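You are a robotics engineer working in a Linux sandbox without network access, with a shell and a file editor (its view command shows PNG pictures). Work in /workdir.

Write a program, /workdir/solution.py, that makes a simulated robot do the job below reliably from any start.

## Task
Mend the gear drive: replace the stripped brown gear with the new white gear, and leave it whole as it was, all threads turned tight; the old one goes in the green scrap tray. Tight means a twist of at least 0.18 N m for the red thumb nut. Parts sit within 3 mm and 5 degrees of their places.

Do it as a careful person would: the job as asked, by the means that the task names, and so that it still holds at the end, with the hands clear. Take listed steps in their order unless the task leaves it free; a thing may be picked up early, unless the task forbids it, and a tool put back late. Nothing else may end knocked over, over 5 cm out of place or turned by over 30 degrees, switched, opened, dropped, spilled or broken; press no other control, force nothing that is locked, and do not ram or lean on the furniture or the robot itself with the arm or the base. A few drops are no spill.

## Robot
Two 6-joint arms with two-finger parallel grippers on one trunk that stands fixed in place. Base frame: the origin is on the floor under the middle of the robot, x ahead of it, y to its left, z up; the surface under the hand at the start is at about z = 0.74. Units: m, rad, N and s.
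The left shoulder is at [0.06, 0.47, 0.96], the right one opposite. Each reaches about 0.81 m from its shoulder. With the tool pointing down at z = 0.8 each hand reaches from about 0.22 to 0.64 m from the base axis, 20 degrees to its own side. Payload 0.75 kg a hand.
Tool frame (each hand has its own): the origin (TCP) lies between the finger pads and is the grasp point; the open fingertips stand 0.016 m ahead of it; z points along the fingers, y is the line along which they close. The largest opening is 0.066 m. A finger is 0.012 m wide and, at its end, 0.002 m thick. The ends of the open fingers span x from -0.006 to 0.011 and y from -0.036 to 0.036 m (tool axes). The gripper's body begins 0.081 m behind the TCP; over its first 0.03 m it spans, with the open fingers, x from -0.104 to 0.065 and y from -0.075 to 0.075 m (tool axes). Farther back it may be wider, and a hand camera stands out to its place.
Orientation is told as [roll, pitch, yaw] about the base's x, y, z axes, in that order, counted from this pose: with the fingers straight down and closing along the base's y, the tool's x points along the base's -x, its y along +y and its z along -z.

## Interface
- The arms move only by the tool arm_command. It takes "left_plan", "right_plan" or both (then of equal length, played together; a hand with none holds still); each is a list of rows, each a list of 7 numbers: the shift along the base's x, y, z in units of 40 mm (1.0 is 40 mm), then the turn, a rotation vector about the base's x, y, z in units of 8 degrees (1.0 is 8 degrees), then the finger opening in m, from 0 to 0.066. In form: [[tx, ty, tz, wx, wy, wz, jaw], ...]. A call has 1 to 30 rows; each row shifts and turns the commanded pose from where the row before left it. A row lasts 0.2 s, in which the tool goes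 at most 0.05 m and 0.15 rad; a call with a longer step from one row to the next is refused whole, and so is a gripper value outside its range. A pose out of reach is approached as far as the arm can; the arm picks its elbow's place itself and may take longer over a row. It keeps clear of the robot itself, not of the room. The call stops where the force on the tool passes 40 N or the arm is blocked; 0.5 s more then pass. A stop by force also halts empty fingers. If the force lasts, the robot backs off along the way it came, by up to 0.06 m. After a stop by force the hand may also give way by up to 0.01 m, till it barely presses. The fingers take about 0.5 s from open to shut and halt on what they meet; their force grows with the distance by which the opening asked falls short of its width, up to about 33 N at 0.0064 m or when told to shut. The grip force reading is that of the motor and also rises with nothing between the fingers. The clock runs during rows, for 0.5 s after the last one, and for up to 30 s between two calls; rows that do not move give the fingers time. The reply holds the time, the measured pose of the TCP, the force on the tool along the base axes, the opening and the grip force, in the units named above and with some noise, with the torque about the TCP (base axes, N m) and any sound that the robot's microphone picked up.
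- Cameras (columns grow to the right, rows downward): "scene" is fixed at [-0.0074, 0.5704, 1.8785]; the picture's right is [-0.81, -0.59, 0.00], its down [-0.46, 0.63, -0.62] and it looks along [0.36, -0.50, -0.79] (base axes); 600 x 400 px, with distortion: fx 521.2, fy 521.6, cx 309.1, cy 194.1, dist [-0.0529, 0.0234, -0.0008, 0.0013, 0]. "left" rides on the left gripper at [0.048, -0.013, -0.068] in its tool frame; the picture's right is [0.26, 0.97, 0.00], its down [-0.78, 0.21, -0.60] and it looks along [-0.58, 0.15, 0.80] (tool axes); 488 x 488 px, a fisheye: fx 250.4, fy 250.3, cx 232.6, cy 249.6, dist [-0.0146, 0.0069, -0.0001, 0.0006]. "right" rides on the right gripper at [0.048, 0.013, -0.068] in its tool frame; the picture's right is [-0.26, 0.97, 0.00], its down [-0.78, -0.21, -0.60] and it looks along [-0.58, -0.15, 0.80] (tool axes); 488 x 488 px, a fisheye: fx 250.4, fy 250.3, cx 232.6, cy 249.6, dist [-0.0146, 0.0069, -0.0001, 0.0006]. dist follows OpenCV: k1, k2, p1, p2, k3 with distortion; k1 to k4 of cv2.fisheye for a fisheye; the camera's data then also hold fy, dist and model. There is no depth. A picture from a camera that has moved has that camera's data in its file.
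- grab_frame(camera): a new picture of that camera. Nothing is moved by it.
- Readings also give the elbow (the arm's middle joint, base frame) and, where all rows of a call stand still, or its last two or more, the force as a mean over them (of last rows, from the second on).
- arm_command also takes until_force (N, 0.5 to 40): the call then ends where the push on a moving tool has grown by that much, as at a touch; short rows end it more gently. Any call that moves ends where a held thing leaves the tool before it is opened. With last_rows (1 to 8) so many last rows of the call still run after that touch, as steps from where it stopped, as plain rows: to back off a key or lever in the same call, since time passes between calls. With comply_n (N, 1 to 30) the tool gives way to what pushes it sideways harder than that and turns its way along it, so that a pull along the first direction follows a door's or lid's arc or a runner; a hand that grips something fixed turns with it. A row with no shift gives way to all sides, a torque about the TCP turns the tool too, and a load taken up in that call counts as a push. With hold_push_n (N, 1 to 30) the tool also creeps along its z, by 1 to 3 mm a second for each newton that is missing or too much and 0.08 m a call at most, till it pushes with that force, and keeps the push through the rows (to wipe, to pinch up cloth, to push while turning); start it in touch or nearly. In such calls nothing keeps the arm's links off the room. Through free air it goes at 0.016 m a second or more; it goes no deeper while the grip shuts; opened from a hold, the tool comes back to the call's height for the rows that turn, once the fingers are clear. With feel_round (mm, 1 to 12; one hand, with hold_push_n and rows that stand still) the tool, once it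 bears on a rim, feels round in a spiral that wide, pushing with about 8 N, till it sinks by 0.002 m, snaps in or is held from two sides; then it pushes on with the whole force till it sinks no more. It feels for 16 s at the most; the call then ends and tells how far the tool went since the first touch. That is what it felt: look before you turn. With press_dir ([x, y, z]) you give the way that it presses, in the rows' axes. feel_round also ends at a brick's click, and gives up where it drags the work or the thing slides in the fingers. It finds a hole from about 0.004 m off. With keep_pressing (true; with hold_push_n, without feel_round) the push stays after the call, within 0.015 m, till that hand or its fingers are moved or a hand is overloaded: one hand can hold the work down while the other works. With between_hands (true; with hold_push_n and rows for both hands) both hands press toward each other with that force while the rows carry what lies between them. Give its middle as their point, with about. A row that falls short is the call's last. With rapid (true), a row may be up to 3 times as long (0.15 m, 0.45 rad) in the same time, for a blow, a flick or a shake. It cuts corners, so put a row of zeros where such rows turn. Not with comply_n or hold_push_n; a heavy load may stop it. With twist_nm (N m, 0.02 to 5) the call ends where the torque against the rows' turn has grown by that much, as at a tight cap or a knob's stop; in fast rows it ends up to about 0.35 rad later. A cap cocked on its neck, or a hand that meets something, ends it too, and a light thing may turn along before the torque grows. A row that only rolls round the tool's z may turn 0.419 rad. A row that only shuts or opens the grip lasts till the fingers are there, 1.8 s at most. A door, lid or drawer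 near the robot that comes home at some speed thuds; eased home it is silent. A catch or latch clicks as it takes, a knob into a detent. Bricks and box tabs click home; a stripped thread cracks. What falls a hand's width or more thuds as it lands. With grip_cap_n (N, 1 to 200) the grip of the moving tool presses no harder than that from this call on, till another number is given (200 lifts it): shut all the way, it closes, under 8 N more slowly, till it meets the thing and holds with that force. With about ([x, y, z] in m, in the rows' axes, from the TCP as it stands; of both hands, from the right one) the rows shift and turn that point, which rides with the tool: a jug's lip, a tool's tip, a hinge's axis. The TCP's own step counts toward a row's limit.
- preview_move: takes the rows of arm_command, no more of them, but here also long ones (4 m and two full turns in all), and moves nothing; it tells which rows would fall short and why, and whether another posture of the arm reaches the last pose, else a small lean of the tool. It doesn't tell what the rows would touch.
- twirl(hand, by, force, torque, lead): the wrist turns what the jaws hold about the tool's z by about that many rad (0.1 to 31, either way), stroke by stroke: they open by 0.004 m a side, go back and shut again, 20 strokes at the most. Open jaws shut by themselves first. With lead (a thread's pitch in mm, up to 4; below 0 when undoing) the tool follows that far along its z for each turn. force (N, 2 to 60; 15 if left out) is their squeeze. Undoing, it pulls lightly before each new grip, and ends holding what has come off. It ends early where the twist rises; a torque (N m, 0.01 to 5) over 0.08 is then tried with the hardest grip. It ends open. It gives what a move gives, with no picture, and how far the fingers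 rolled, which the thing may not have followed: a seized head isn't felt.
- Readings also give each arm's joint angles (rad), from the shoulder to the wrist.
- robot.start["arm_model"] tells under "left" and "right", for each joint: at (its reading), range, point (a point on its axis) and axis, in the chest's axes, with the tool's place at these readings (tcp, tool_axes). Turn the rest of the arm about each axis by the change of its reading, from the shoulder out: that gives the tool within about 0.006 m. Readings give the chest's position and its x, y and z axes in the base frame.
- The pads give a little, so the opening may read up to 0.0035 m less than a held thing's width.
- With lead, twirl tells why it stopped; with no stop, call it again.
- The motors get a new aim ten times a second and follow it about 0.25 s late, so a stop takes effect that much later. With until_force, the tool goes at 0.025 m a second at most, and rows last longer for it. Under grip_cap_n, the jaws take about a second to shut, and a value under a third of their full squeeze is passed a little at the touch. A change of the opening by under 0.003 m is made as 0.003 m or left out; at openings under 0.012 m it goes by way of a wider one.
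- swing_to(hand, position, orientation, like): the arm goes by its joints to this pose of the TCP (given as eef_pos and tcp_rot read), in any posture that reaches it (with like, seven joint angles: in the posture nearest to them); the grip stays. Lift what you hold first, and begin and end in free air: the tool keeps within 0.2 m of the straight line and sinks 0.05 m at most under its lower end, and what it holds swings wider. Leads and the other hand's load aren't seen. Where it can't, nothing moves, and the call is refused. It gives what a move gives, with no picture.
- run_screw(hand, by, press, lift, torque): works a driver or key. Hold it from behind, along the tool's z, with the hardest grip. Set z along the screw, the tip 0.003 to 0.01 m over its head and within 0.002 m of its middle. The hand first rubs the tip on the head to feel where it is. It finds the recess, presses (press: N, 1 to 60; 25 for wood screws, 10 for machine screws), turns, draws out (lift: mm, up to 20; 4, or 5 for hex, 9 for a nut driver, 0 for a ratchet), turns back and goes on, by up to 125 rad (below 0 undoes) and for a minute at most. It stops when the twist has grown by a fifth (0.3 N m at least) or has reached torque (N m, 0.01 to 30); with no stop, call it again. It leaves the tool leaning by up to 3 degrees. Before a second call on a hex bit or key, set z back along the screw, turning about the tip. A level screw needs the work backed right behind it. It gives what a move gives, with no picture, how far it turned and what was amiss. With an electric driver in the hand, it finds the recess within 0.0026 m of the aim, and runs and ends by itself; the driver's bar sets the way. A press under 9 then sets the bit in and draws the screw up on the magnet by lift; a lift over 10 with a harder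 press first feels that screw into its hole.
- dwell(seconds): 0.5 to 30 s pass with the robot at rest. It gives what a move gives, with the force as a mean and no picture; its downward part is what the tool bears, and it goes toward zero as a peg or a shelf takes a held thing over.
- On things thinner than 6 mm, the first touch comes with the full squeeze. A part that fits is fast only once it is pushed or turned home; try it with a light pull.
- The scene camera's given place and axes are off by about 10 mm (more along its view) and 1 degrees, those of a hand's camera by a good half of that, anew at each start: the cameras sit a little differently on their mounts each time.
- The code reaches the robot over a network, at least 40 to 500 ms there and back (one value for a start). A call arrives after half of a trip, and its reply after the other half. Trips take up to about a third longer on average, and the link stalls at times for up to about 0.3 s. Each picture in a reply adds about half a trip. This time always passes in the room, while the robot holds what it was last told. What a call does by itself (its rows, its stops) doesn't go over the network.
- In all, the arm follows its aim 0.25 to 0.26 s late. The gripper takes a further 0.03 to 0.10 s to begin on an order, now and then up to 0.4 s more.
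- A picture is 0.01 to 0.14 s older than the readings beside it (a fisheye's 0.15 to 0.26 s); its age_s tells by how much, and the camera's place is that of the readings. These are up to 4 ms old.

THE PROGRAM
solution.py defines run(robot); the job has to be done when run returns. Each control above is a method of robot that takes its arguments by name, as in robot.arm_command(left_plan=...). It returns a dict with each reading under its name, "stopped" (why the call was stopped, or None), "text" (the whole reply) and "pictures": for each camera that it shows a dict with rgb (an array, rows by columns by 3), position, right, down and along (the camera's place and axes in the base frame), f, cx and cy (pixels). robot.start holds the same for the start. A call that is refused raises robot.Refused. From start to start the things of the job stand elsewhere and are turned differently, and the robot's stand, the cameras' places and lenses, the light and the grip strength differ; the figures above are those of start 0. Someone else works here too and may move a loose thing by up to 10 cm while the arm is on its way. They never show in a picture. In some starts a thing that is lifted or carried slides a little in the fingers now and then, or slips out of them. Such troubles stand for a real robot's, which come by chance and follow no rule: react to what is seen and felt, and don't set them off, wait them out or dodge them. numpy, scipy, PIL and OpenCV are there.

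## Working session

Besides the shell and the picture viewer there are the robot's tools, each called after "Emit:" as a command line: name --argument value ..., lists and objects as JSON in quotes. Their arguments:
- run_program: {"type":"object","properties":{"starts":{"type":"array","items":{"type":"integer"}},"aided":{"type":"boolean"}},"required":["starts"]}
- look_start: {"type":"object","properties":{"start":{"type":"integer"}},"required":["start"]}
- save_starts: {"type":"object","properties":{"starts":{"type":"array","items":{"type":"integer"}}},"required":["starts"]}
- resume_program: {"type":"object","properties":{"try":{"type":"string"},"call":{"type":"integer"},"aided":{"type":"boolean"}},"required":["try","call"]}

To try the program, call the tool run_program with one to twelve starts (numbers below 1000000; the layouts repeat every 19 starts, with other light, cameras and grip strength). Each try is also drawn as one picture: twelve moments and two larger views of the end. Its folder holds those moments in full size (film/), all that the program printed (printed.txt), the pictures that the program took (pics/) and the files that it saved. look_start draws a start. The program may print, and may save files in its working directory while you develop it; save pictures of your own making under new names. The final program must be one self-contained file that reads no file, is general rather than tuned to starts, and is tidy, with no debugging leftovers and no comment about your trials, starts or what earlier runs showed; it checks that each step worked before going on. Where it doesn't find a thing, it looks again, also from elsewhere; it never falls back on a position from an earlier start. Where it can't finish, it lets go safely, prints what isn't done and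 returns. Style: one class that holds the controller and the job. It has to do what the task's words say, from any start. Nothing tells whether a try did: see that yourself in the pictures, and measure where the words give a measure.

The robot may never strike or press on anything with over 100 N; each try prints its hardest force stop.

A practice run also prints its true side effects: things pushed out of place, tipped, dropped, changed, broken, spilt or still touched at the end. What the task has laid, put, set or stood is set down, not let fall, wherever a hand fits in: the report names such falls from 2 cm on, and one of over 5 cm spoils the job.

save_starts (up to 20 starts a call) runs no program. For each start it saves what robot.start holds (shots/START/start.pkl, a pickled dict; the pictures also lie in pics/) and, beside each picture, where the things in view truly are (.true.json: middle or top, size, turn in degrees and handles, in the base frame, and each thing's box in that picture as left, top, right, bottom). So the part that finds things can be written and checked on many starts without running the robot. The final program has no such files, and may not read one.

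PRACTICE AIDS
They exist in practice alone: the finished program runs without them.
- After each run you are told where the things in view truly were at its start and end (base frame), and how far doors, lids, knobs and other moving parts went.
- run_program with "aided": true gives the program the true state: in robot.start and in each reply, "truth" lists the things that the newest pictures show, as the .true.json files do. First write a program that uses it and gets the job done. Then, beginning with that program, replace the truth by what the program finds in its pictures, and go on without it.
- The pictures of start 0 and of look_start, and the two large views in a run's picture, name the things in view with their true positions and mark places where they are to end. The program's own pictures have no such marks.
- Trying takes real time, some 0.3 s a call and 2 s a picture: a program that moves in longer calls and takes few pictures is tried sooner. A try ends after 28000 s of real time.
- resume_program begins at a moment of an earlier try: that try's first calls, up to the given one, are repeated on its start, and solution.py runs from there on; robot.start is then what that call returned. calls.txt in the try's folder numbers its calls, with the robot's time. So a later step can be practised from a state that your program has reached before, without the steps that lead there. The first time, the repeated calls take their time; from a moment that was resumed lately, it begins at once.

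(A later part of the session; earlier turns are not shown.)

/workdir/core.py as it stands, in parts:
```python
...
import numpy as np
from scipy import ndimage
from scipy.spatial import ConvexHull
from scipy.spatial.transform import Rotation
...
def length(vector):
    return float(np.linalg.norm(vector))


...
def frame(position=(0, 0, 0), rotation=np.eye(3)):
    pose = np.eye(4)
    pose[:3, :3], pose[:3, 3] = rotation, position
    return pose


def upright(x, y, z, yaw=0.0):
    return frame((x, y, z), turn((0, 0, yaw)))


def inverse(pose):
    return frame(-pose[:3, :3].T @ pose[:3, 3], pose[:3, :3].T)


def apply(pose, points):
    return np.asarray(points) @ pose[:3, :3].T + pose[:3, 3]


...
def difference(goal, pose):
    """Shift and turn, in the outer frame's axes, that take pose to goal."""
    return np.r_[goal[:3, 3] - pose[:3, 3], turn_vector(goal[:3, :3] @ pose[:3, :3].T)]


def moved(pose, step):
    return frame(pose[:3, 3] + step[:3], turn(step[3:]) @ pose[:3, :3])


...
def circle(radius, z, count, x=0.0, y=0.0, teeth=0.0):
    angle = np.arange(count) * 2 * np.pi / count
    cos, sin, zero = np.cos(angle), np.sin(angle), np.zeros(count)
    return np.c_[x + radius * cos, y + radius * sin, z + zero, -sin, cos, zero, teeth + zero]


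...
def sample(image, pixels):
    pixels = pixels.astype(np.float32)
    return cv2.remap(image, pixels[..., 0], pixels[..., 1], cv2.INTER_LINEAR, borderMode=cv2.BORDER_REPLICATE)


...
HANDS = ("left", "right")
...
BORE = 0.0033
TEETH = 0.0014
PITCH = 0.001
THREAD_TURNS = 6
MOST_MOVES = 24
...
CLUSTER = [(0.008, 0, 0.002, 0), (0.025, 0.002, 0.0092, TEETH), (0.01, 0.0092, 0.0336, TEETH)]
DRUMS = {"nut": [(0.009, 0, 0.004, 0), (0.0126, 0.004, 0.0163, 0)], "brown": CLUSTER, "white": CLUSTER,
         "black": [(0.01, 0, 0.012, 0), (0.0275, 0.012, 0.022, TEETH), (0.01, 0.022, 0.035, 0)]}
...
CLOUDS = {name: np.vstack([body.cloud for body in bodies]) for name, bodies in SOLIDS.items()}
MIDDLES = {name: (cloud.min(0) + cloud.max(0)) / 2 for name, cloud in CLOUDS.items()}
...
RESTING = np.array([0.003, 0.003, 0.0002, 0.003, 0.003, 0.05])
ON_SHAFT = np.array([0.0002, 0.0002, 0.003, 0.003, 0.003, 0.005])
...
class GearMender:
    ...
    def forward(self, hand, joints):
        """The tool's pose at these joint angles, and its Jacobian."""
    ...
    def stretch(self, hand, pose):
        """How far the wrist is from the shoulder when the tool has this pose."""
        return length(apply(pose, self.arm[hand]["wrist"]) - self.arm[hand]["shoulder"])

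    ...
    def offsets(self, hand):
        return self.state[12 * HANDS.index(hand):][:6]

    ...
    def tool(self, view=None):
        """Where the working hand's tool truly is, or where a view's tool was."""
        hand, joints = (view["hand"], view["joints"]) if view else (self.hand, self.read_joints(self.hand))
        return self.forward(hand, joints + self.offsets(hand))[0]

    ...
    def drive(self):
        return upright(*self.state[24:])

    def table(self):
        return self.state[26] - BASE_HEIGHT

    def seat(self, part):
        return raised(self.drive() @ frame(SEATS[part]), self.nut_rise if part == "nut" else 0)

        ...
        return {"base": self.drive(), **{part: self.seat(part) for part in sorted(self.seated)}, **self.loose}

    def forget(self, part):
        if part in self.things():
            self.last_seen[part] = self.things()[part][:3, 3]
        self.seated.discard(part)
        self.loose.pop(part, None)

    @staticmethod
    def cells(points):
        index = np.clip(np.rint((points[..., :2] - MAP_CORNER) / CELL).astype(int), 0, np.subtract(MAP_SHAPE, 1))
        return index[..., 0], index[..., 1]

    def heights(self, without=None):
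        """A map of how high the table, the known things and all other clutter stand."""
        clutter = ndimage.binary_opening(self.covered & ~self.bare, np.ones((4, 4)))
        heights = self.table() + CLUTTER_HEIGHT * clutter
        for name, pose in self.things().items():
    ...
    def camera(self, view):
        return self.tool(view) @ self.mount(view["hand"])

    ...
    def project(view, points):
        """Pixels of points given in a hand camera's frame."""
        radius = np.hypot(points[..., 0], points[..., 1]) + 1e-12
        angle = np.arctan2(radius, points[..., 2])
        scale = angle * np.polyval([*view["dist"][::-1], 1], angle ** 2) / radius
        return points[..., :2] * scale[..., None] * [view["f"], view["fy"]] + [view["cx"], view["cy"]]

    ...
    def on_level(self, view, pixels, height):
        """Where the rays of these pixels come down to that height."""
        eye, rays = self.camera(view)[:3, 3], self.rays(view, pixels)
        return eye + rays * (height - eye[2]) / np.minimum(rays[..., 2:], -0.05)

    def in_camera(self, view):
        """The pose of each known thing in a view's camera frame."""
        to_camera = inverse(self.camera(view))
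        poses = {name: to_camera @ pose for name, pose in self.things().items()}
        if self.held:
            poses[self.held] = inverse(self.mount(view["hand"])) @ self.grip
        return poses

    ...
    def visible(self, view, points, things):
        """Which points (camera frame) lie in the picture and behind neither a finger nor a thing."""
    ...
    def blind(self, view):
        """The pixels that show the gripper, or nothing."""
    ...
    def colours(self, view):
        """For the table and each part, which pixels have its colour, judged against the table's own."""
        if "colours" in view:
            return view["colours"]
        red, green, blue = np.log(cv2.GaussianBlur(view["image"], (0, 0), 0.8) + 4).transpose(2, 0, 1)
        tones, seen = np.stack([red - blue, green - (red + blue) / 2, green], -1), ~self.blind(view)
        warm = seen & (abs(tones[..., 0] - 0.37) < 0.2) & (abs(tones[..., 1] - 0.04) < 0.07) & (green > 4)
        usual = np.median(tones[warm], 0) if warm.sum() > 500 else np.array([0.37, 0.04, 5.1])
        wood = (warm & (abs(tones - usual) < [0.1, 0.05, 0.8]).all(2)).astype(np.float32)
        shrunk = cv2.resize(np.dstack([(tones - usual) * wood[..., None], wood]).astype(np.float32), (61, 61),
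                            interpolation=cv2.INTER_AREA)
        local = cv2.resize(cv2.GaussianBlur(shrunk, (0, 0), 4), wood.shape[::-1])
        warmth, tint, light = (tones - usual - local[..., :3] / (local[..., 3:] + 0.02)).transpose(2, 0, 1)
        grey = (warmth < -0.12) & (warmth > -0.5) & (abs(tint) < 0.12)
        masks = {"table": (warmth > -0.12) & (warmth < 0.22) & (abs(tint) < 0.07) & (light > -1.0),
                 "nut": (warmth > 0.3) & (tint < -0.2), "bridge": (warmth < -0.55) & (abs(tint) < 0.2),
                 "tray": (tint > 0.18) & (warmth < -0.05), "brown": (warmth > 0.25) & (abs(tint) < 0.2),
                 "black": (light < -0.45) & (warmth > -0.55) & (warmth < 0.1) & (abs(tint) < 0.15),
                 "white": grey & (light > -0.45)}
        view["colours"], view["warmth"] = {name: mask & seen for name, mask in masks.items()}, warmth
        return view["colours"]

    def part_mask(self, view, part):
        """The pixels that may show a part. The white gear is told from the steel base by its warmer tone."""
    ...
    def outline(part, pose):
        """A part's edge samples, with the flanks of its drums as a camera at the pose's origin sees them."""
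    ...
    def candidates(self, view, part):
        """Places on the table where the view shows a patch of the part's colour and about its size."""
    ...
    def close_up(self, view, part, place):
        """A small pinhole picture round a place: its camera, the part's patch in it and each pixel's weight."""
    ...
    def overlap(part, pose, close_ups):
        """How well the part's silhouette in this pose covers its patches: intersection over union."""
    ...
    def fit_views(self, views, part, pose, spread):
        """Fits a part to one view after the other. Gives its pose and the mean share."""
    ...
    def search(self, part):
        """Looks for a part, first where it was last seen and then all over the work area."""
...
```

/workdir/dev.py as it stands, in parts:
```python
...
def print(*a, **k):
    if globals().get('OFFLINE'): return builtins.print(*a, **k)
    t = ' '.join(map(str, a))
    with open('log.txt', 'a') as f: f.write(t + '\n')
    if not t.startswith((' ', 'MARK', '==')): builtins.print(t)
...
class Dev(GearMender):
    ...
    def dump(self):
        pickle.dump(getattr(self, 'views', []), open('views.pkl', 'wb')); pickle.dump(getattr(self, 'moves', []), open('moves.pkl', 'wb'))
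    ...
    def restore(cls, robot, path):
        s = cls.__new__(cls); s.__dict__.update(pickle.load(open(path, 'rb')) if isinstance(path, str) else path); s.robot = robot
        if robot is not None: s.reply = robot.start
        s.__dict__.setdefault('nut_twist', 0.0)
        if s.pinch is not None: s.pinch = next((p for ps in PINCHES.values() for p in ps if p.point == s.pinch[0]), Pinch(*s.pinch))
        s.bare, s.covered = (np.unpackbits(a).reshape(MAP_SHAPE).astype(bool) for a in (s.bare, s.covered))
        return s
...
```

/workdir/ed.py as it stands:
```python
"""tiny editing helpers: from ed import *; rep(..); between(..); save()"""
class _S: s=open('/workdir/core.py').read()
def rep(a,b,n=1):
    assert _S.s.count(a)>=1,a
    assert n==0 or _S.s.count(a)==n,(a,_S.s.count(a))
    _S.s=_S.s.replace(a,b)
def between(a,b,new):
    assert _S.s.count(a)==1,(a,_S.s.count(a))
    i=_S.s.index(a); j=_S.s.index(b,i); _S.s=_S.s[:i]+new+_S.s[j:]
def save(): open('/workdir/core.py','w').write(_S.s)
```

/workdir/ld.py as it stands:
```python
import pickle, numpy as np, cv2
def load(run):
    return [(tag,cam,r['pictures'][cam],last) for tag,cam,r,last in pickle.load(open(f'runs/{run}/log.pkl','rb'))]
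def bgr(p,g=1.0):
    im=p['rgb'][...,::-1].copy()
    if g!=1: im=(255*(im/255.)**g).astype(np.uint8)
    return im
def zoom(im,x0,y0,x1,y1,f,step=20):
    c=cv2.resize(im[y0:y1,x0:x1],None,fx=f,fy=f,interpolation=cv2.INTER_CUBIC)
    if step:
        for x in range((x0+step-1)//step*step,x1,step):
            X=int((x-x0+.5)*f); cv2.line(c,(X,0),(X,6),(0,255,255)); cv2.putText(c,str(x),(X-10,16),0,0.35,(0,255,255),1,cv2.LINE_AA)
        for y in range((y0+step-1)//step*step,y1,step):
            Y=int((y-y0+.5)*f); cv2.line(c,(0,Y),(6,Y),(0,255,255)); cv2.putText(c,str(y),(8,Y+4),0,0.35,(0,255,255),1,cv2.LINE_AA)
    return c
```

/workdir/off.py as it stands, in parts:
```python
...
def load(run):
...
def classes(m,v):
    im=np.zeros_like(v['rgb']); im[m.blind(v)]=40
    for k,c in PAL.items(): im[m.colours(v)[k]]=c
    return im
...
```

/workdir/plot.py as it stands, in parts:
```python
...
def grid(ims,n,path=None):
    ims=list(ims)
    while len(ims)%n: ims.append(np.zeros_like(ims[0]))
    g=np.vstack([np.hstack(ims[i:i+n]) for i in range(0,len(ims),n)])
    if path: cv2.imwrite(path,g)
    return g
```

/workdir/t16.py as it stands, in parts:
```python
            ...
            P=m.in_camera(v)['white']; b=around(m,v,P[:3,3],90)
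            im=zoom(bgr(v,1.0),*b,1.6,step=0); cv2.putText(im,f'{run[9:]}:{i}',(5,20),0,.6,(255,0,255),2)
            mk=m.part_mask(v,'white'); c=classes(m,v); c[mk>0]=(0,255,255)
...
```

```bash
cd /workdir && cat > nut.py <<'E'
import re,glob,sys
for f in sorted(glob.glob(f'runs/{sys.argv[1]}*/log.txt')):
    t=open(f).read(); i=t.find('MARK screw')
    if i<0: continue
    t=t[i:]
    rows=[(l.split()[0],float(re.search(r'Mz (\S+)',l).group(1)),*map(float,re.search(r'T \[\S+, \S+, (\S+)\] (\S+)',l).groups())) for l in t.split('\n') if ' Mz ' in l and re.search(r' T \[',l)]
    if not rows: continue
    y0=rows[0][3]; k=max(i for i,r in enumerate(rows) if r[0]=='rolled')
    w=lambda y:(y0-y+90)%360-90
    print(f[5:-8],'y0',y0,rows[0][2],'drags',[r[1] for r in rows if r[0]=='rolled'][:-1],'| end',[(r[0][0],r[1],w(r[3])) for r in rows[k:]])
E
python nut.py 01[67]; grep -A22 "held off" runs/017_start8/log.txt | cut -c1-170
```

```text
017_start11 y0 -129.0 0.827 drags [0.12, 0.11, 0.07, 0.11, 0.11, 0.12] | end [('r', -0.34, 21.0), ('o', -0.07, 21.0), ('s', -0.06, 21.0), ('p', 0.27, 23.0), ('p', 0.3, 26.0), ('p', 0.37, 28.0), ('p', 0.43, 31.0), ('o', -0.02, 31.0)]
017_start13 y0 -163.0 0.827 drags [0.14, 0.16, 0.12, 0.16, 0.1, 0.13] | end [('r', -0.31, 55.0), ('o', -0.05, 55.0), ('s', 0.07, 55.0), ('p', 0.35, 57.0), ('p', 0.38, 60.0), ('p', 0.31, 60.0), ('p', 0.21, 60.0), ('p', 0.18, 60.0), ('p', 0.34, 61.0), ('p', 0.29, 61.0), ('p', 0.22, 61.0), ('p', 0.29, 61.0), ('p', 0.4, 62.0), ('p', 0.44, 63.0), ('o', 0.07, 63.0)]
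017_start2 y0 -161.0 0.827 drags [0.1, 0.11, 0.15, 0.09, 0.17, 0.13] | end [('r', -0.37, 46.0), ('o', -0.12, 46.0), ('s', 0.27, 46.0), ('p', 0.39, 48.0), ('p', 0.4, 50.0), ('p', 0.37, 52.0), ('p', 0.47, 55.0), ('o', 0.07, 55.0)]
017_start3 y0 -119.0 0.827 drags [0.08, 0.09, 0.12, 0.08, 0.17, 0.13] | end [('r', -0.34, 21.0), ('o', -0.08, 20.0), ('s', 0.09, 20.0), ('p', 0.27, 23.0), ('p', 0.3, 26.0), ('p', 0.31, 29.0), ('p', 0.35, 32.0), ('p', 0.33, 34.0), ('p', 0.44, 36.0), ('o', 0.06, 36.0)]
017_start5 y0 143.0 0.827 drags [0.09, 0.14, 0.09, 0.12, 0.15, 0.06] | end [('r', -0.36, 21.0), ('o', -0.1, 21.0), ('s', -0.13, 21.0), ('p', 0.31, 23.0), ('p', 0.32, 26.0), ('p', 0.38, 29.0), ('p', 0.28, 31.0), ('p', 0.39, 33.0), ('p', 0.49, 36.0), ('o', 0.09, 36.0)]
017_start7 y0 -89.0 0.827 drags [0.08, 0.11, 0.1, 0.16, 0.16, 0.12] | end [('r', -0.42, 25.0), ('o', -0.15, 25.0), ('s', 0.13, 25.0), ('p', 0.34, 27.0), ('p', 0.38, 30.0), ('p', 0.45, 32.0), ('o', 0.08, 32.0)]
017_start8 y0 -87.0 0.827 drags [0.13, 0.11, 0.13, 0.1, 0.09, 0.11, -0.38] | end [('r', -0.37, 80.0), ('o', -0.11, 80.0), ('s', -0.01, 79.0), ('p', 0.33, 81.0), ('p', 0.34, 83.0), ('p', 0.38, 86.0), ('p', 0.41, 88.0), ('p', 0.4, 91.0), ('p', 0.45, 93.0), ('o', 0.11, 94.0)]
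017_start9 y0 -177.0 0.827 drags [0.13, 0.14, 0.1, 0.12, 0.1, 0.11] | end [('r', -0.33, 35.0), ('o', -0.07, 35.0), ('s', 0.05, 34.0), ('p', 0.27, 37.0), ('p', 0.23, 40.0), ('p', 0.28, 43.0), ('p', 0.3, 45.0), ('p', 0.41, 48.0), ('o', 0.06, 48.0)]
Mishap: the hand is held off its place.
MARK screw t 563.9
    fit 70 v47 drive n=206 share=0.85 [-0.2 -0.   0.3 -0.  -0.1 -0. ]
    fit 71 v47 nut n=66 share=0.83 [ 0.   0.1  0.2 -0.  -0.   0. ]
   = nut mid [ 0.4266 -0.0082  0.8196] tilt 0 iou 0.92 share 0.83  T [0.424, -0.009, 0.821] -164.0 0
     settle [ -2.3  -3.4 -11.2   0.5  -0.6  -0.1] -> [0.6 0.2 2. ] 2.6s
   shut t 577.7 right [ -3.9 -20.8  61.1]  F [13.9, 19.8, -0.6] Mz -0.08 g 0.0246 33.3 T [0.424, -0.009, 0.821] -164.0 0
   STOP t 578.8 stopped in row 2 (right hand): the torque grew by the amount asked; the commanded pose is now the measured one
   rolled yaw -2.65 t 578.8 right [ -4.4 -20.5  60.9]  F [9.5, 14.9, 4.1] Mz -0.37 g 0.0242 33.0 T [0.424, -0.009, 0.821] -167.0 0
   open t 580.0 right [ -3.5 -20.5  60.7]  F [6.0, 8.8, 1.0] Mz -0.11 g 0.0402 0.1 T [0.424, -0.009, 0.821] -167.0 0
     settle [-0.4  0.   0.2 -0.3  0.2 -0.2] -> [-0.4  0.   0.2] 0.0s
   shut t 582.6 right [ -3.4 -20.   64.2]  F [13.4, 17.9, 0.7] Mz -0.01 g 0.0242 33.4 T [0.424, -0.009, 0.821] -166.0 0
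     play [ 0.   0.   0.   0.   0.  -3.4] t 584.1 right [ -3.8 -19.9  64.5]  F [-12.3, -16.0, -4.7] Mz 0.33 g 0.0242 33.0 T [0.424, -0.009, 0.821] -168.0 0
     play [ 0.   0.   0.   0.   0.  -3.4] t 585.7 right [ -3.9 -19.8  64.5]  F [-5.2, -6.4, -3.1] Mz 0.34 g 0.0242 32.8 T [0.424, -0.009, 0.821] -170.0 0
     play [ 0.   0.   0.   0.   0.  -3.4] t 587.2 right [ -3.9 -19.5  64.5]  F [-12.0, -18.4, -2.8] Mz 0.38 g 0.0242 33.0 T [0.424, -0.009, 0.821] -173.0 0
     play [ 0.   0.   0.   0.   0.  -3.4] t 588.7 right [ -4.1 -19.2  64.6]  F [-13.3, -16.8, -3.1] Mz 0.41 g 0.0246 32.5 T [0.424, -0.009, 0.821] -175.0 0
     play [ 0.   0.   0.   0.   0.  -3.4] t 590.2 right [ -4.2 -19.   64.6]  F [12.6, 15.6, 0.1] Mz 0.4 g 0.0246 33.1 T [0.424, -0.009, 0.821] -178.0 0
     play [ 0.   0.   0.   0.   0.  -3.4] t 591.8 right [ -4.3 -18.5  64.9]  F [-12.0, -17.5, -3.6] Mz 0.45 g 0.0246 33.0 T [0.424, -0.009, 0.821] 180.0 0
   open t 592.9 right [ -5.  -19.1  67.8]  F [-7.1, -8.7, -1.8] Mz 0.11 g 0.0406 0.1 T [0.424, -0.009, 0.821] 179.0 0
    fit 72 v48 nut n=66 share=0.77 [ 0.1  0.1  0.3 -0.   0.  -0. ]
   = nut mid [ 0.4267 -0.0082  0.8197] tilt 0 iou 0.91 share 0.77  T [0.424, -0.009, 0.821] 179.0 0
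== brown tray
MARK brown_tray t 595.0
```

```bash
cd /workdir && cat > t20.py <<'E'
from off import *
L=load('017_start0'); ims=[]
for i,(m,v) in enumerate(L):
    if i>14: print(i,v['hand'],m.tool(v)[:3,3].round(3),[(p.round(3),round(s,2)) for p,s in m.candidates(v,'white')])
for i in [15,16,17,18]:
    m,v=L[i]; c=classes(m,v); c[m.part_mask(v,'white')>0]=(0,255,255)
    ims+=[bgr(v,1.0)[:380],c[:380]]
grid(ims,4,'v/a.png')
E
python t20.py | head -12; grep "= white" runs/017_start0/log.txt | cut -c1-120 | awk 'NR%4==0' | head
```

```text
15 right [ 0.425 -0.043  0.954] [(array([ 0.481, -0.217,  0.759]), np.float64(1.06)), (array([0.354, 0.093, 0.759]), np.float64(0.26))]
16 left [0.327 0.083 0.844] []
17 left [0.374 0.119 0.849] []
18 right [ 0.49  -0.246  0.843] [(array([ 0.471, -0.187,  0.759]), np.float64(0.79))]
19 right [ 0.456 -0.197  0.851] [(array([ 0.48 , -0.194,  0.759]), np.float64(0.86))]
20 right [ 0.33  -0.101  0.961] [(array([ 0.491, -0.207,  0.759]), np.float64(1.07))]
21 right [ 0.499 -0.239  0.848] [(array([ 0.425, -0.111,  0.759]), np.float64(1.28)), (array([ 0.469, -0.189,  0.759]), np.float64(0.75))]
22 right [ 0.467 -0.185  0.848] [(array([ 0.478, -0.196,  0.759]), np.float64(0.8))]
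23 right [ 0.512 -0.114  0.957] [(array([ 0.469, -0.209,  0.759]), np.float64(0.93))]
24 left [0.333 0.098 0.955] []
25 left [0.516 0.113 0.957] []
26 right [ 0.331 -0.301  0.957] [(array([ 0.49 , -0.183,  0.759]), np.float64(1.13))]
   = white mid [0.3576 0.1232 0.7977] tilt 158 iou 0.52 share 0.13 merit 0.64 T [0.363, 0.094, 0.756] 178.0 0
   = white mid [ 0.4661 -0.1951  0.7737] tilt 115 iou 0.45 share 0.25 merit 0.42 T [0.363, 0.094, 0.756] 178.0 0
   = white mid [ 0.4676 -0.198   0.7758] tilt 113 iou 0.47 share 0.25 merit 0.42 T [0.363, 0.094, 0.756] 178.0 0
   = white mid [ 0.4717 -0.1953  0.7731] tilt 77 iou 0.47 share 0.21 merit 0.59 T [0.363, 0.094, 0.756] 178.0 0
   = white mid [ 0.4677 -0.2021  0.7799] tilt 103 iou 0.50 share 0.26 merit 0.42 T [0.363, 0.094, 0.756] 178.0 0
   = white mid [ 0.4651 -0.2008  0.7819] tilt 103 iou 0.48 share 0.26 merit 0.37 T [0.363, 0.094, 0.756] 178.0 0
   = white mid [ 0.4694 -0.197   0.7696] tilt 108 iou 0.44 share 0.23 merit 0.52 T [0.363, 0.094, 0.756] 178.0 0
   = white mid [ 0.5653 -0.3389  0.7309] tilt 166 iou 0.72 share 0.43 merit 0.65 T [0.363, 0.094, 0.756] 178.0 0
   = white mid [ 0.6647 -0.5521  0.8448] tilt 107 iou 0.53 share 0.26 merit -0.86 T [0.363, 0.094, 0.756] 178.0 0
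   = white mid [ 0.6634 -0.5574  0.849 ] tilt 102 iou 0.54 share 0.27 merit -0.89 T [0.363, 0.094, 0.756] 178.0 0
```

View /workdir/v/a.png

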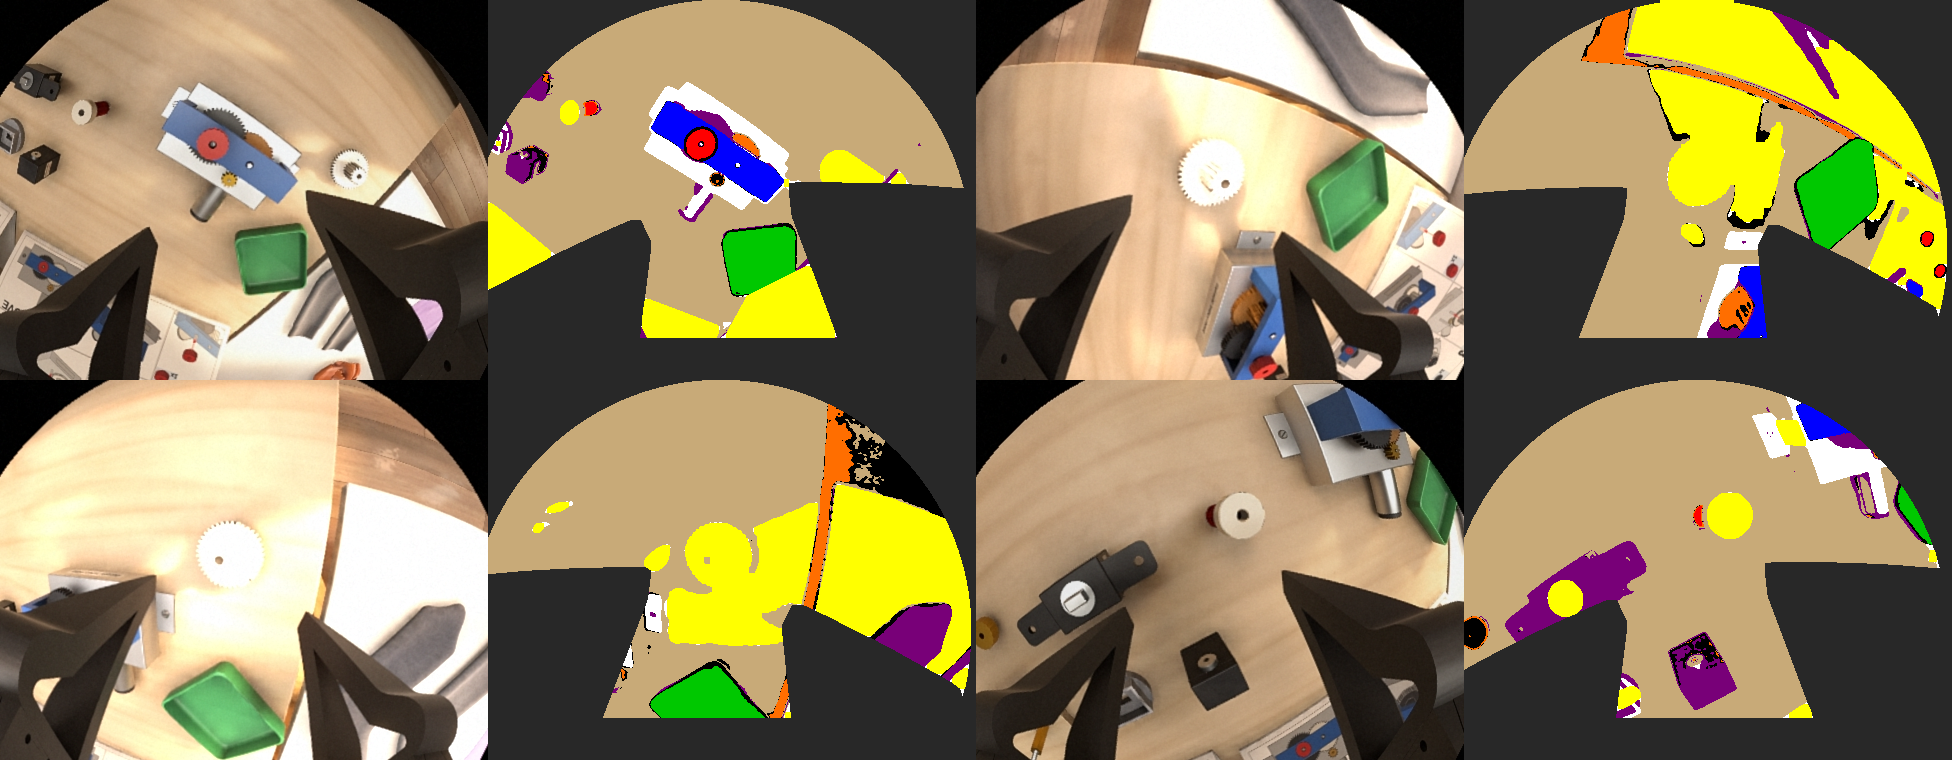

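```bash
cd /workdir && cat > t21.py <<'E'
from off import *
L=load('017_start0')
m,v=L[17]; im=cv2.GaussianBlur(v['image'],(0,0),0.8)
print(im[170,100:330:8].round().astype(int).T); print(im[20:290:9,255].round().astype(int).T)
m,v=L[16]; im=cv2.GaussianBlur(v['image'],(0,0),0.8)
print(im[160,130:330:7].round().astype(int).T)
import glob
for run in sorted(glob.glob('runs/01[67]_*')):
    V=pickle.load(open(run+'/views.pkl','rb'))
    print(run[5:],*[(h,np.percentile([(v['rgb'][40:250,100:380,0]>=250).mean() for v,s in V if v['hand']==h],[50,100]).round(2)) for h in HANDS])
E
python t21.py
```

```text
[[254 254 254 255 254 254 254 255 254 254 255 254 253 255 255 255 255 255 255 255 255 254 255 255 255 254 255 254 237]
 [225 229 231 228 227 230 238 249 254 254 255 240 242 255 255 255 255 255 255 255 255 255 254 255 255 254 255 254 223]
 [180 185 186 185 184 186 193 199 211 228 222 193 214 255 255 255 255 255 255 254 251 201 237 243 246 245 246 244 201]]
[[255 254 255 255 255 254 254 255 255 254 254 254 254 254 255 254 254 254 255 254 254 255 255 255 255 255 255 254 254 254]
 [228 233 244 244 249 251 246 249 250 251 244 233 224 227 232 253 254 255 255 254 253 254 255 254 255 254 255 255 249 228]
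 [183 186 197 196 202 204 199 201 202 202 196 184 177 178 174 242 254 255 255 253 213 240 242 230 228 236 234 216 189 174]]
[[248 246 249 247 243 231 231 227 221 211 197 224 254 255 255 254 255 255 254 255 254 254 255 254 255 255 254 254 254]
 [205 204 208 207 201 189 190 188 182 175 162 202 254 255 255 254 255 255 254 255 254 254 254 252 254 253 244 236 218]
 [165 166 169 168 164 149 152 150 145 140 129 171 254 255 255 248 255 255 254 251 198 207 196 192 196 197 188 180 167]]
016_start1 ('left', array([0.  , 0.02])) ('right', array([0.  , 0.07]))
016_start12 ('left', array([0.05, 0.3 ])) ('right', array([0.03, 0.06]))
016_start4 ('left', array([0., 0.])) ('right', array([0.  , 0.05]))
017_start0 ('left', array([0.51, 0.84])) ('right', array([0.  , 0.07]))
017_start10 ('left', array([0.03, 0.08])) ('right', array([0., 0.]))
017_start11 ('left', array([0., 0.])) ('right', array([0.  , 0.14]))
017_start13 ('left', array([0.21, 0.65])) ('right', array([0.  , 0.07]))
017_start18 ('left', array([0.  , 0.18])) ('right', array([0.  , 0.03]))
017_start2 ('left', array([0.  , 0.41])) ('right', array([0.  , 0.35]))
017_start3 ('left', array([0.  , 0.05])) ('right', array([0.  , 0.16]))
017_start5 ('left', array([0.  , 0.08])) ('right', array([0.  , 0.09]))
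017_start6 ('left', array([0.1 , 0.74])) ('right', array([0.  , 0.42]))
017_start7 ('left', array([0.03, 0.3 ])) ('right', array([0.  , 0.11]))
017_start8 ('left', array([0.  , 0.09])) ('right', array([0.  , 0.07]))
017_start9 ('left', array([0.  , 0.03])) ('right', array([0.  , 0.13]))
```

```bash
cd /workdir && python - <<'E'
from ed import *
rep('''        red, green, blue = np.log(cv2.GaussianBlur(view["image"], (0, 0), 0.8) + 4).transpose(2, 0, 1)
        tones,''','''        smooth = cv2.GaussianBlur(view["image"], (0, 0), 0.8).transpose(2, 0, 1)
        (red, green, blue), clipped = np.log(smooth + 4), smooth > 250
        green = np.where(clipped[1] & ~clipped[2], np.maximum(green, blue + 0.2), green)
        red = np.where(clipped[0], np.maximum(red, green + 0.65 * (green - blue)), red)
        tones,''')
rep('''    @staticmethod
    def triangulate(''','''    def toothiness(self, view, part, pose):
        """How much of the picture's contrast round a cluster gear's rim, from 0 to 1, has the beat of its teeth."""
        radius, *faces, _ = DRUMS[part][1]
        place, shares = inverse(self.camera(view)) @ pose, [0]
        for height in faces:
            points = apply(place, circle(radius, height, 8 * CLUSTER_TEETH)[:, :3])
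            shown = self.visible(view, points, {**self.in_camera(view), part: place}).reshape(-1, 32).all(1)
            shades = sample(view["image"].mean(2), self.project(view, points).reshape(-1, 32, 2))[shown]
            power = np.abs(np.fft.rfft(shades)[:, 1:]) ** 2
            shares.append((power[:, 3] / (power.sum(1) + 2000)).sum() / max(4, len(shades)))
        return max(shares)

    @staticmethod
    def triangulate(''')
rep("TEETH = 0.0014\n","TEETH = 0.0014\nCLUSTER_TEETH = 40\n")
save()
E
cat > t22.py <<'E'
from off import *
import sys,glob
from multiprocessing import Pool
def one(run):
    L=load(run); out=[]
    P=next((m.loose['white'] for m,v in L if 'white' in m.loose),None)
    st=next((m.state for m,v in L if 'white' in m.loose),None)
    if run=='017_start0':
        m,v=L[16]; m.quiet=True; st=m.state
        d=m.drive()[:3,3]-[.424,-.04,.77]; P=upright(.363+d[0],.094+d[1],m.table())
        P=m.fit_views([L[16][1],L[17][1]],'white',P,RESTING)[0]
    for i,(m,v) in enumerate(L):
        m.quiet=True
        if i<12: m.state=st
        if m.held=='white' : P=None
        if 'white' in m.seated: Q=m.seat('white'); kind='seat'
        elif P is not None and not(run=='017_start13' and i>20): Q=m.loose.get('white',P); kind='table'
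        else: continue
        C=inverse(m.camera(v))@Q; E=m.outline('white',C); n=len(shown(m,v,'white',C))
        if n<100: continue
        u=m.project(v,apply(C,CLOUDS['white'])).round().astype(int).clip(0,487)
        if m.blind(v)[u[:,1],u[:,0]].mean()>0.1: continue
        m.loose.pop('white',None)
        cand=any(length(p[:2]-Q[:2,3])<0.04 for p,s in m.candidates(v,'white')) if kind=='table' else None
        F,share=m.fit_views([v],'white',Q,RESTING if kind=='table' else ON_SHAFT)
        iou=m.overlap('white',F,[m.close_up(v,'white',apply(F,MIDDLES['white']))])
        t=m.toothiness(v,'white',F); t0=max(m.toothiness(v,'white',moved(F,np.array([a,b,0,0,0,0]))) for a,b in((.06,0),(-.06,0),(0,.06),(0,-.06),(.02,0),(0,.02)))
        out.append((run,i,kind,length(C[:3,3]),cand,share,iou,t,t0))
    return out
if __name__=='__main__':
    runs=[r[5:] for r in sorted(glob.glob('runs/01[67]_*'))]
    with Pool(8) as p: R=sum(p.map(one,runs),[])
    pickle.dump(R,open('t22.pkl','wb'))
    for kind in ('table','seat'):
      for lo,hi in ((0,.2),(.2,.26),(.26,.33),(.33,1)):
        X=[r for r in R if r[2]==kind and lo<=r[3]<hi]
        if X: print(kind,lo,hi,len(X),'cand',np.mean([bool(r[4]) for r in X]).round(2),*[f'{n} {np.percentile([r[k] for r in X],q).round(2)}' for n,k,q in(('share',5,[0,10,50]),('iou',6,[0,10,50]),('teeth',7,[0,10,50]),('false',8,[50,100]))])
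    for r in R:
        if r[3]<.33 and (r[4] is False or r[6]<.6 and r[2]=='table' or r[3]<.2 and r[7]<.35): print(r[0],r[1],r[2],round(r[3],2),r[4],np.round(r[5:],2))
E
nproc; OMP_NUM_THREADS=1 python t22.py
```

```text
2
table 0 0.2 61 cand 1.0 share [0.5  0.56 0.61] iou [0.53 0.9  0.94] teeth [0.34 0.76 0.87] false [0.06 0.13]
table 0.2 0.26 53 cand 0.98 share [0.36 0.6  0.68] iou [0.31 0.77 0.88] teeth [0.3  0.51 0.79] false [0.04 0.1 ]
table 0.26 0.33 46 cand 0.89 share [0.32 0.65 0.71] iou [0.18 0.51 0.92] teeth [0.07 0.21 0.63] false [0.04 0.15]
table 0.33 1 7 cand 0.86 share [0.73 0.74 0.78] iou [0.2  0.44 0.89] teeth [0.09 0.18 0.52] false [0.04 0.05]
seat 0 0.2 13 cand 0.0 share [0.54 0.55 0.59] iou [0.25 0.54 0.94] teeth [0.52 0.6  0.65] false [0.06 0.09]
seat 0.2 0.26 2 cand 0.0 share [0.78 0.78 0.78] iou [0.11 0.12 0.18] teeth [0.63 0.64 0.69] false [0.07 0.09]
seat 0.26 0.33 1 cand 0.0 share [0.78 0.78 0.78] iou [0.9 0.9 0.9] teeth [0.42 0.42 0.42] false [0.04 0.04]
016_start1 7 table 0.33 False [0.84 0.26 0.24 0.03]
016_start1 9 table 0.26 False [0.71 0.49 0.77 0.05]
017_start0 1 table 0.25 True [0.59 0.44 0.56 0.06]
017_start0 6 table 0.3 True [0.74 0.52 0.45 0.05]
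017_start0 7 table 0.3 False [0.78 0.27 0.24 0.06]
017_start0 9 table 0.24 False [0.71 0.31 0.59 0.04]
017_start0 16 table 0.2 True [0.5  0.77 0.34 0.04]
017_start0 24 table 0.31 False [0.32 0.31 0.09 0.03]
017_start3 0 table 0.25 True [0.68 0.57 0.92 0.03]
017_start6 1 table 0.28 False [0.77 0.18 0.49 0.03]
017_start6 17 table 0.17 True [0.63 0.53 0.89 0.07]
017_start6 24 table 0.23 True [0.76 0.37 0.37 0.04]
```

```bash
cd /workdir && cat > t23.py <<'E'
from off import *
import sys
ims=[]
for a in sys.argv[2:]:
    run,ii=a.split(':'); L=load(run)
    for i in map(int,ii.split(',')):
        m,v=L[i]; m.loose.pop(sys.argv[1],None); c=classes(m,v); c[m.part_mask(v,sys.argv[1])>0]=(0,255,255)
        im=bgr(v,1.0)[:350].copy(); cv2.putText(im,f'{run[9:]}:{i}',(5,20),0,.6,(255,0,255),2)
        ims+=[cv2.resize(x,None,fx=.8,fy=.8,interpolation=cv2.INTER_AREA) for x in (im,c[:350])]
grid(ims,4,'v/a.png')
E
python t23.py white 017_start6:17,24,1 017_start0:24,9,17 016_start1:9,7
```

```text
(no output)
```

View /workdir/v/a.png

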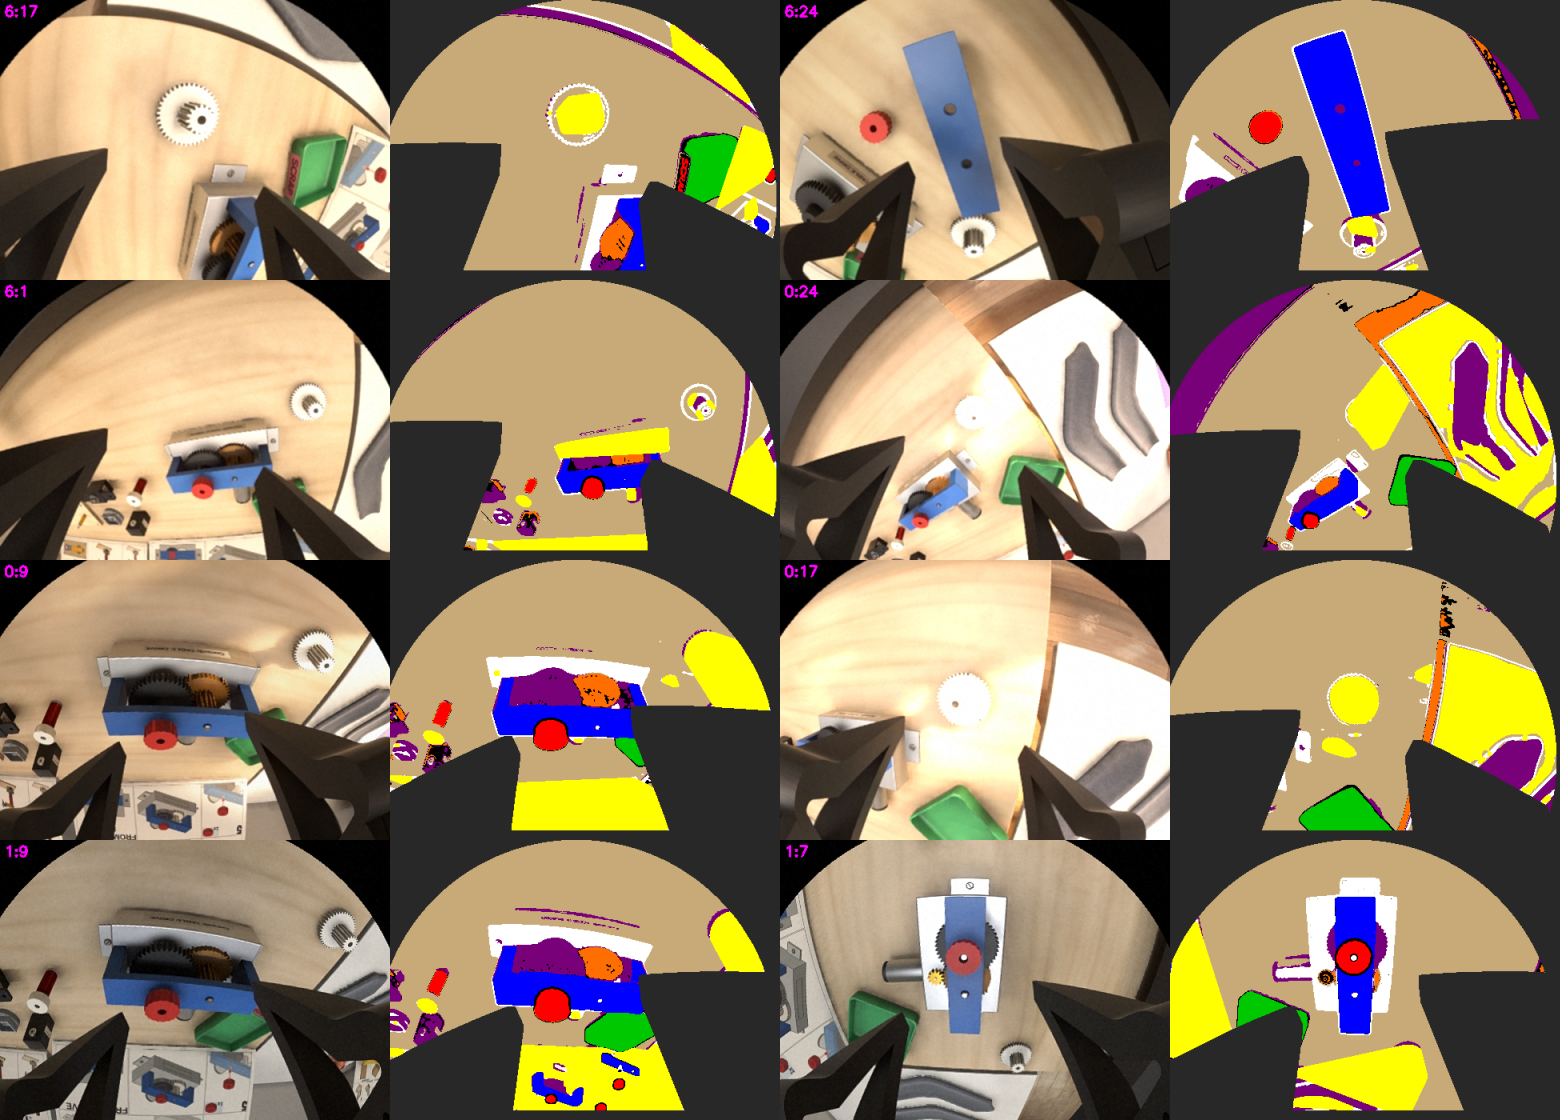

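```bash
cd /workdir && cat > t24.py <<'E'
from off import *
import sys
run=sys.argv[1]; t0,t1=map(float,sys.argv[2:4])
m=Dev.restore(None,f'runs/{run}/mark_end.pkl')
for k in pickle.load(open(f'runs/{run}/moves.pkl','rb')):
    if t0<k['t']<t1:
        h=k['h']; f=lambda q:m.forward(h,q+m.offsets(h))[0]
        print(k['t'],len(k['Q']),'S' if k['stop'] else ' ','want',(difference(f(k['Q'][-1]),f(k['q0']))*K)[:3].round(1),'err',(difference(f(k['q1']),f(k['Q'][-1]))*K)[:3].round(1),'dq',((k['Q'][-1]-k['q0'])*1e3).round()[:3],'eq',((k['q1']-k['Q'][-1])*1e3).round()[:5],'q',k['q1'][1:3].round(2),'str %.3f'%m.stretch(h,f(k['q1'])))
E
python t24.py 017_start8 525 586
```

```text
528.2 20   want [ 1.8 -1.1 -0.8] err [-0.5  0.3 -0.1] dq [ -1.   9. -14.] eq [1. 0. 0. 1. 0.] q [1.03 0.65] str 0.590
533.3 15   want [-1.8  1.7  0.4] err [0.9 0.  1.2] dq [ 3. -1.  1.] eq [ -1.   4. -11.  -1.   7.] q [1.03 0.64] str 0.591
541.0 20   want [ 0.9 -1.8 -2. ] err [-0.   1.   0.9] dq [-2. -4. 14.] eq [  3.  -7.  11.  -4. -12.] q [1.02 0.67] str 0.590
546.0 15   want [-1.1  0.4 -1. ] err [-1.3 -0.9 -1.6] dq [  0.   9. -15.] eq [  1.  -7.  20.   0. -11.] q [1.02 0.67] str 0.589
547.4 1   want [ 1.   0.7 -0. ] err [1.1 1.  4.9] dq [ -1.   7. -14.] eq [ -1.  -3. -10.   0.   6.] q [1.02 0.65] str 0.591
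548.7 1   want [-0.7 -0.7 -2.6] err [-0.4 -0.4  0.4] dq [0. 3. 3.] eq [-1. -1.  2.  2.  2.] q [1.02 0.66] str 0.590
556.1 20 S want [ 1.5 -1.3 -1.1] err [4.7 1.7 0.5] dq [-2.  2.  1.] eq [ -6.  41. -83.   6.  47.] q [1.07 0.57] str 0.595
558.3 1   want [ 0.5 -0.7 -0.5] err [ 0.7 -1.8 -3.6] dq [  2. -11.  24.] eq [-1.  7. -3. -4.  3.] q [1.07 0.59] str 0.594
559.7 1   want [-0.5  1.4  2.9] err [-0.9 -1.1 -2.6] dq [ 1. -6.  2.] eq [ 0.  4.  2. -0.  3.] q [1.06 0.59] str 0.594
561.0 1   want [0.6 1.1 2.7] err [0.8 2.  2.9] dq [ 0. -4. -1.] eq [ 1. -4. -2.  1. -6.] q [1.06 0.59] str 0.594
562.3 1   want [-0.5 -1.4 -0. ] err [-0.1  0.8  4.1] dq [-0.  1. -2.] eq [  1.   3. -20.   1.  17.] q [1.06 0.57] str 0.596
563.9 2   want [ 0.  0. 10.] err [ 0.1 -1.4 -3.6] dq [ -0. -39.  44.] eq [ 0.  3.  6. -6. -3.] q [1.02 0.62] str 0.593
566.4 7   want [-1.   4.7 22.2] err [-0.3  0.4 -0.1] dq [  5. -23. -28.] eq [ -3.  15. -28.  10.  21.] q [1.02 0.56] str 0.596
568.5 2   want [  0.3  -0.4 -14.9] err [-0.1 -1.5 -4.4] dq [ 3. 24.  2.] eq [ -3.  14. -12.   4.  11.] q [1.05 0.55] str 0.597
569.8 1   want [ 0.1  1.5 -7.6] err [-0.6  1.2  2.4] dq [ 3. -8. 42.] eq [  4. -10.  12.  -6. -10.] q [1.03 0.61] str 0.594
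571.3 2   want [  0.6  -1.2 -10.4] err [-2.1 -0.8 -1.8] dq [-4. 15.  5.] eq [ 2.  0.  6. -0.  3.] q [1.05 0.62] str 0.593
573.9 8   want [-2.9 -3.9  1.8] err [ 2.3  3.4 11.2] dq [ -0. -23.  39.] eq [  -0.   55. -145.    3.  105.] q [1.08 0.51] str 0.599
575.2 1   want [-1.9 -2.7 -8.9] err [ 0.5 -1.  -5.8] dq [  0. -46. 120.] eq [ -0.  18. -16.  -4.   9.] q [1.05 0.61] str 0.593
576.5 1   want [-0.8  0.2  2.8] err [-0.8 -0.2 -1.3] dq [  0. -22.  33.] eq [-0. -3. 11.  3. -7.] q [1.03 0.66] str 0.590
578.8 20 S want [ 2.3 -1.1  1.1] err [-2.8  1.3 -1.3] dq [ -3.   5. -14.] eq [3. 2. 1. 5. 2.] q [1.03 0.66] str 0.590
581.1 1   want [0.4 0.1 2.5] err [ 0.4 -0.  -0.2] dq [ 0. -2. -5.] eq [ -1.  -8.  17.   0. -16.] q [1.02 0.67] str 0.589
```

```bash
cd /workdir && python - <<'E'
from ed import *
rep("from scipy import ndimage\n","from scipy import ndimage, signal\n")
rep('''        (red, green, blue), clipped = np.log(smooth + 4), smooth > 250
        green = np.where(clipped[1] & ~clipped[2], np.maximum(green, blue + 0.2), green)
        red = np.where(clipped[0], np.maximum(red, green + 0.65 * (green - blue)), red)
''','''        (red, green, blue), clipped = np.log(smooth + 4), smooth > 250
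        # Clipped channels are guessed from the others, so that wood in glare does not pass for white.
        glare = clipped[1] & ~clipped[2] & (cv2.blur(smooth[1], (61, 61)) > 235)
        green = np.where(glare, np.maximum(green, blue + 0.2), green)
        red = np.where(clipped[0], np.maximum(red, green + 0.65 * (green - blue)), red)
''')
rep('''    @staticmethod
    def triangulate(''','''    def standing_gears(self, view):
        """Poses in which the white gear stands on the table or on the drive, judged by its ring of teeth alone."""
        (radius, _, top, _), cell = CLUSTER[1], 0.0008
        x, y = np.mgrid[-35:36, -35:36] * cell
        ring = np.exp(1j * CLUSTER_TEETH * np.arctan2(y, x) - ((np.hypot(x, y) - radius) / 0.001) ** 2)
        shade = view["image"].mean(2)
        detail = np.clip(shade - cv2.GaussianBlur(shade, (0, 0), 3), -15, 15)
        detail[ndimage.binary_dilation(self.blind(view) | self.colours(view)["brown"], iterations=4)] = 0
        for level in (self.table(), self.drive()[2, 3]):
            middle = self.on_level(view, (view["cx"], 0.7 * view["cy"]), level + top)
            grid = middle + cell * np.dstack([*np.mgrid[-250:250, -250:250], np.zeros((500, 500))])
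            flat = sample(detail, self.project(view, apply(inverse(self.camera(view)), grid)))
            beat = np.abs(signal.fftconvolve(flat, ring, "same"))
            pose = frame(grid[np.unravel_index(beat.argmax(), beat.shape)] - [0, 0, top])
            if self.toothiness(view, "white", pose) > 0.25:
                yield pose

    @staticmethod
    def triangulate(''')
save()
E
python - <<'E'
s=open('/workdir/t22.py').read()
s=s.replace("out.append((run,i,kind,length(C[:3,3]),cand,share,iou,t,t0))","m.seated.discard('white'); G=list(m.standing_gears(v)); hit=any(length(g[:3,3]-F[:3,3])<0.003 for g in G); out.append((run,i,kind,length(C[:3,3]),cand,share,iou,t,t0,hit,len(G)-hit))")
s=s.replace("'cand',np.mean","'ring',np.mean([r[9] for r in X]).round(2),'wrong',sum(r[10] for r in X),'cand',np.mean")
s=s.replace("r[4] is False or","r[10] or not r[9] or r[4] is False or").replace("Pool(8)","Pool(2)")
open('/workdir/t22.py','w').write(s)
E
time OMP_NUM_THREADS=1 python t22.py
```

```text
table 0 0.2 61 ring 0.97 wrong 3 cand 1.0 share [0.5  0.56 0.61] iou [0.87 0.93 0.94] teeth [0.34 0.76 0.87] false [0.06 0.13]
table 0.2 0.26 53 ring 1.0 wrong 1 cand 0.98 share [0.36 0.6  0.68] iou [0.31 0.82 0.9 ] teeth [0.3  0.51 0.79] false [0.04 0.1 ]
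table 0.26 0.33 46 ring 0.85 wrong 6 cand 0.91 share [0.32 0.65 0.71] iou [0.26 0.57 0.92] teeth [0.07 0.21 0.63] false [0.04 0.15]
table 0.33 1 7 ring 0.71 wrong 1 cand 1.0 share [0.73 0.74 0.78] iou [0.6 0.7 0.9] teeth [0.09 0.18 0.52] false [0.04 0.05]
seat 0 0.2 13 ring 0.92 wrong 1 cand 0.0 share [0.54 0.55 0.59] iou [0.25 0.53 0.94] teeth [0.52 0.6  0.65] false [0.06 0.09]
seat 0.2 0.26 2 ring 1.0 wrong 1 cand 0.0 share [0.78 0.78 0.78] iou [0.12 0.13 0.19] teeth [0.63 0.64 0.69] false [0.07 0.09]
seat 0.26 0.33 1 ring 0.0 wrong 1 cand 0.0 share [0.78 0.78 0.78] iou [0.93 0.93 0.93] teeth [0.42 0.42 0.42] false [0.04 0.04]
016_start1 7 table 0.33 False [0.84 0.26 0.24 0.03 0.   0.  ]
016_start1 9 table 0.26 False [0.71 0.49 0.77 0.05 1.   0.  ]
016_start12 6 table 0.31 True [0.76 0.87 0.09 0.03 0.   0.  ]
016_start12 25 table 0.16 True [0.58 0.89 0.86 0.05 1.   1.  ]
016_start12 36 seat 0.29 None [0.78 0.93 0.42 0.04 0.   1.  ]
016_start12 38 seat 0.21 None [0.79 0.12 0.76 0.09 1.   1.  ]
017_start0 0 table 0.28 True [0.68 0.9  0.6  0.05 1.   1.  ]
017_start0 1 table 0.25 True [0.59 0.41 0.56 0.06 1.   0.  ]
017_start0 6 table 0.3 True [0.74 0.46 0.45 0.05 1.   1.  ]
017_start0 7 table 0.3 False [0.78 0.27 0.24 0.06 0.   0.  ]
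017_start0 9 table 0.24 False [0.71 0.31 0.59 0.04 1.   0.  ]
017_start0 16 table 0.2 True [0.5  0.87 0.34 0.04 1.   0.  ]
017_start0 24 table 0.31 False [0.32 0.3  0.09 0.03 0.   0.  ]
017_start10 7 table 0.31 True [0.74 0.84 0.07 0.03 0.   0.  ]
017_start11 12 table 0.31 True [0.69 0.95 0.59 0.02 1.   1.  ]
017_start11 15 table 0.3 True [0.69 0.96 0.61 0.03 1.   1.  ]
017_start11 35 seat 0.15 None [0.68 0.94 0.65 0.05 0.   1.  ]
017_start13 6 table 0.3 True [0.74 0.9  0.35 0.03 0.   1.  ]
017_start13 16 table 0.18 True [0.7  0.95 0.92 0.05 0.   1.  ]
017_start13 17 table 0.18 True [0.73 0.94 0.89 0.04 0.   1.  ]
017_start18 4 table 0.24 True [0.72 0.9  0.8  0.07 1.   1.  ]
017_start3 0 table 0.25 True [0.68 0.57 0.92 0.03 1.   0.  ]
017_start3 12 table 0.31 True [0.7  0.94 0.59 0.03 1.   1.  ]
017_start6 8 table 0.29 True [0.76 0.85 0.16 0.03 0.   0.  ]
real	0m29.837s
user	0m54.653s
sys	0m2.982s
```

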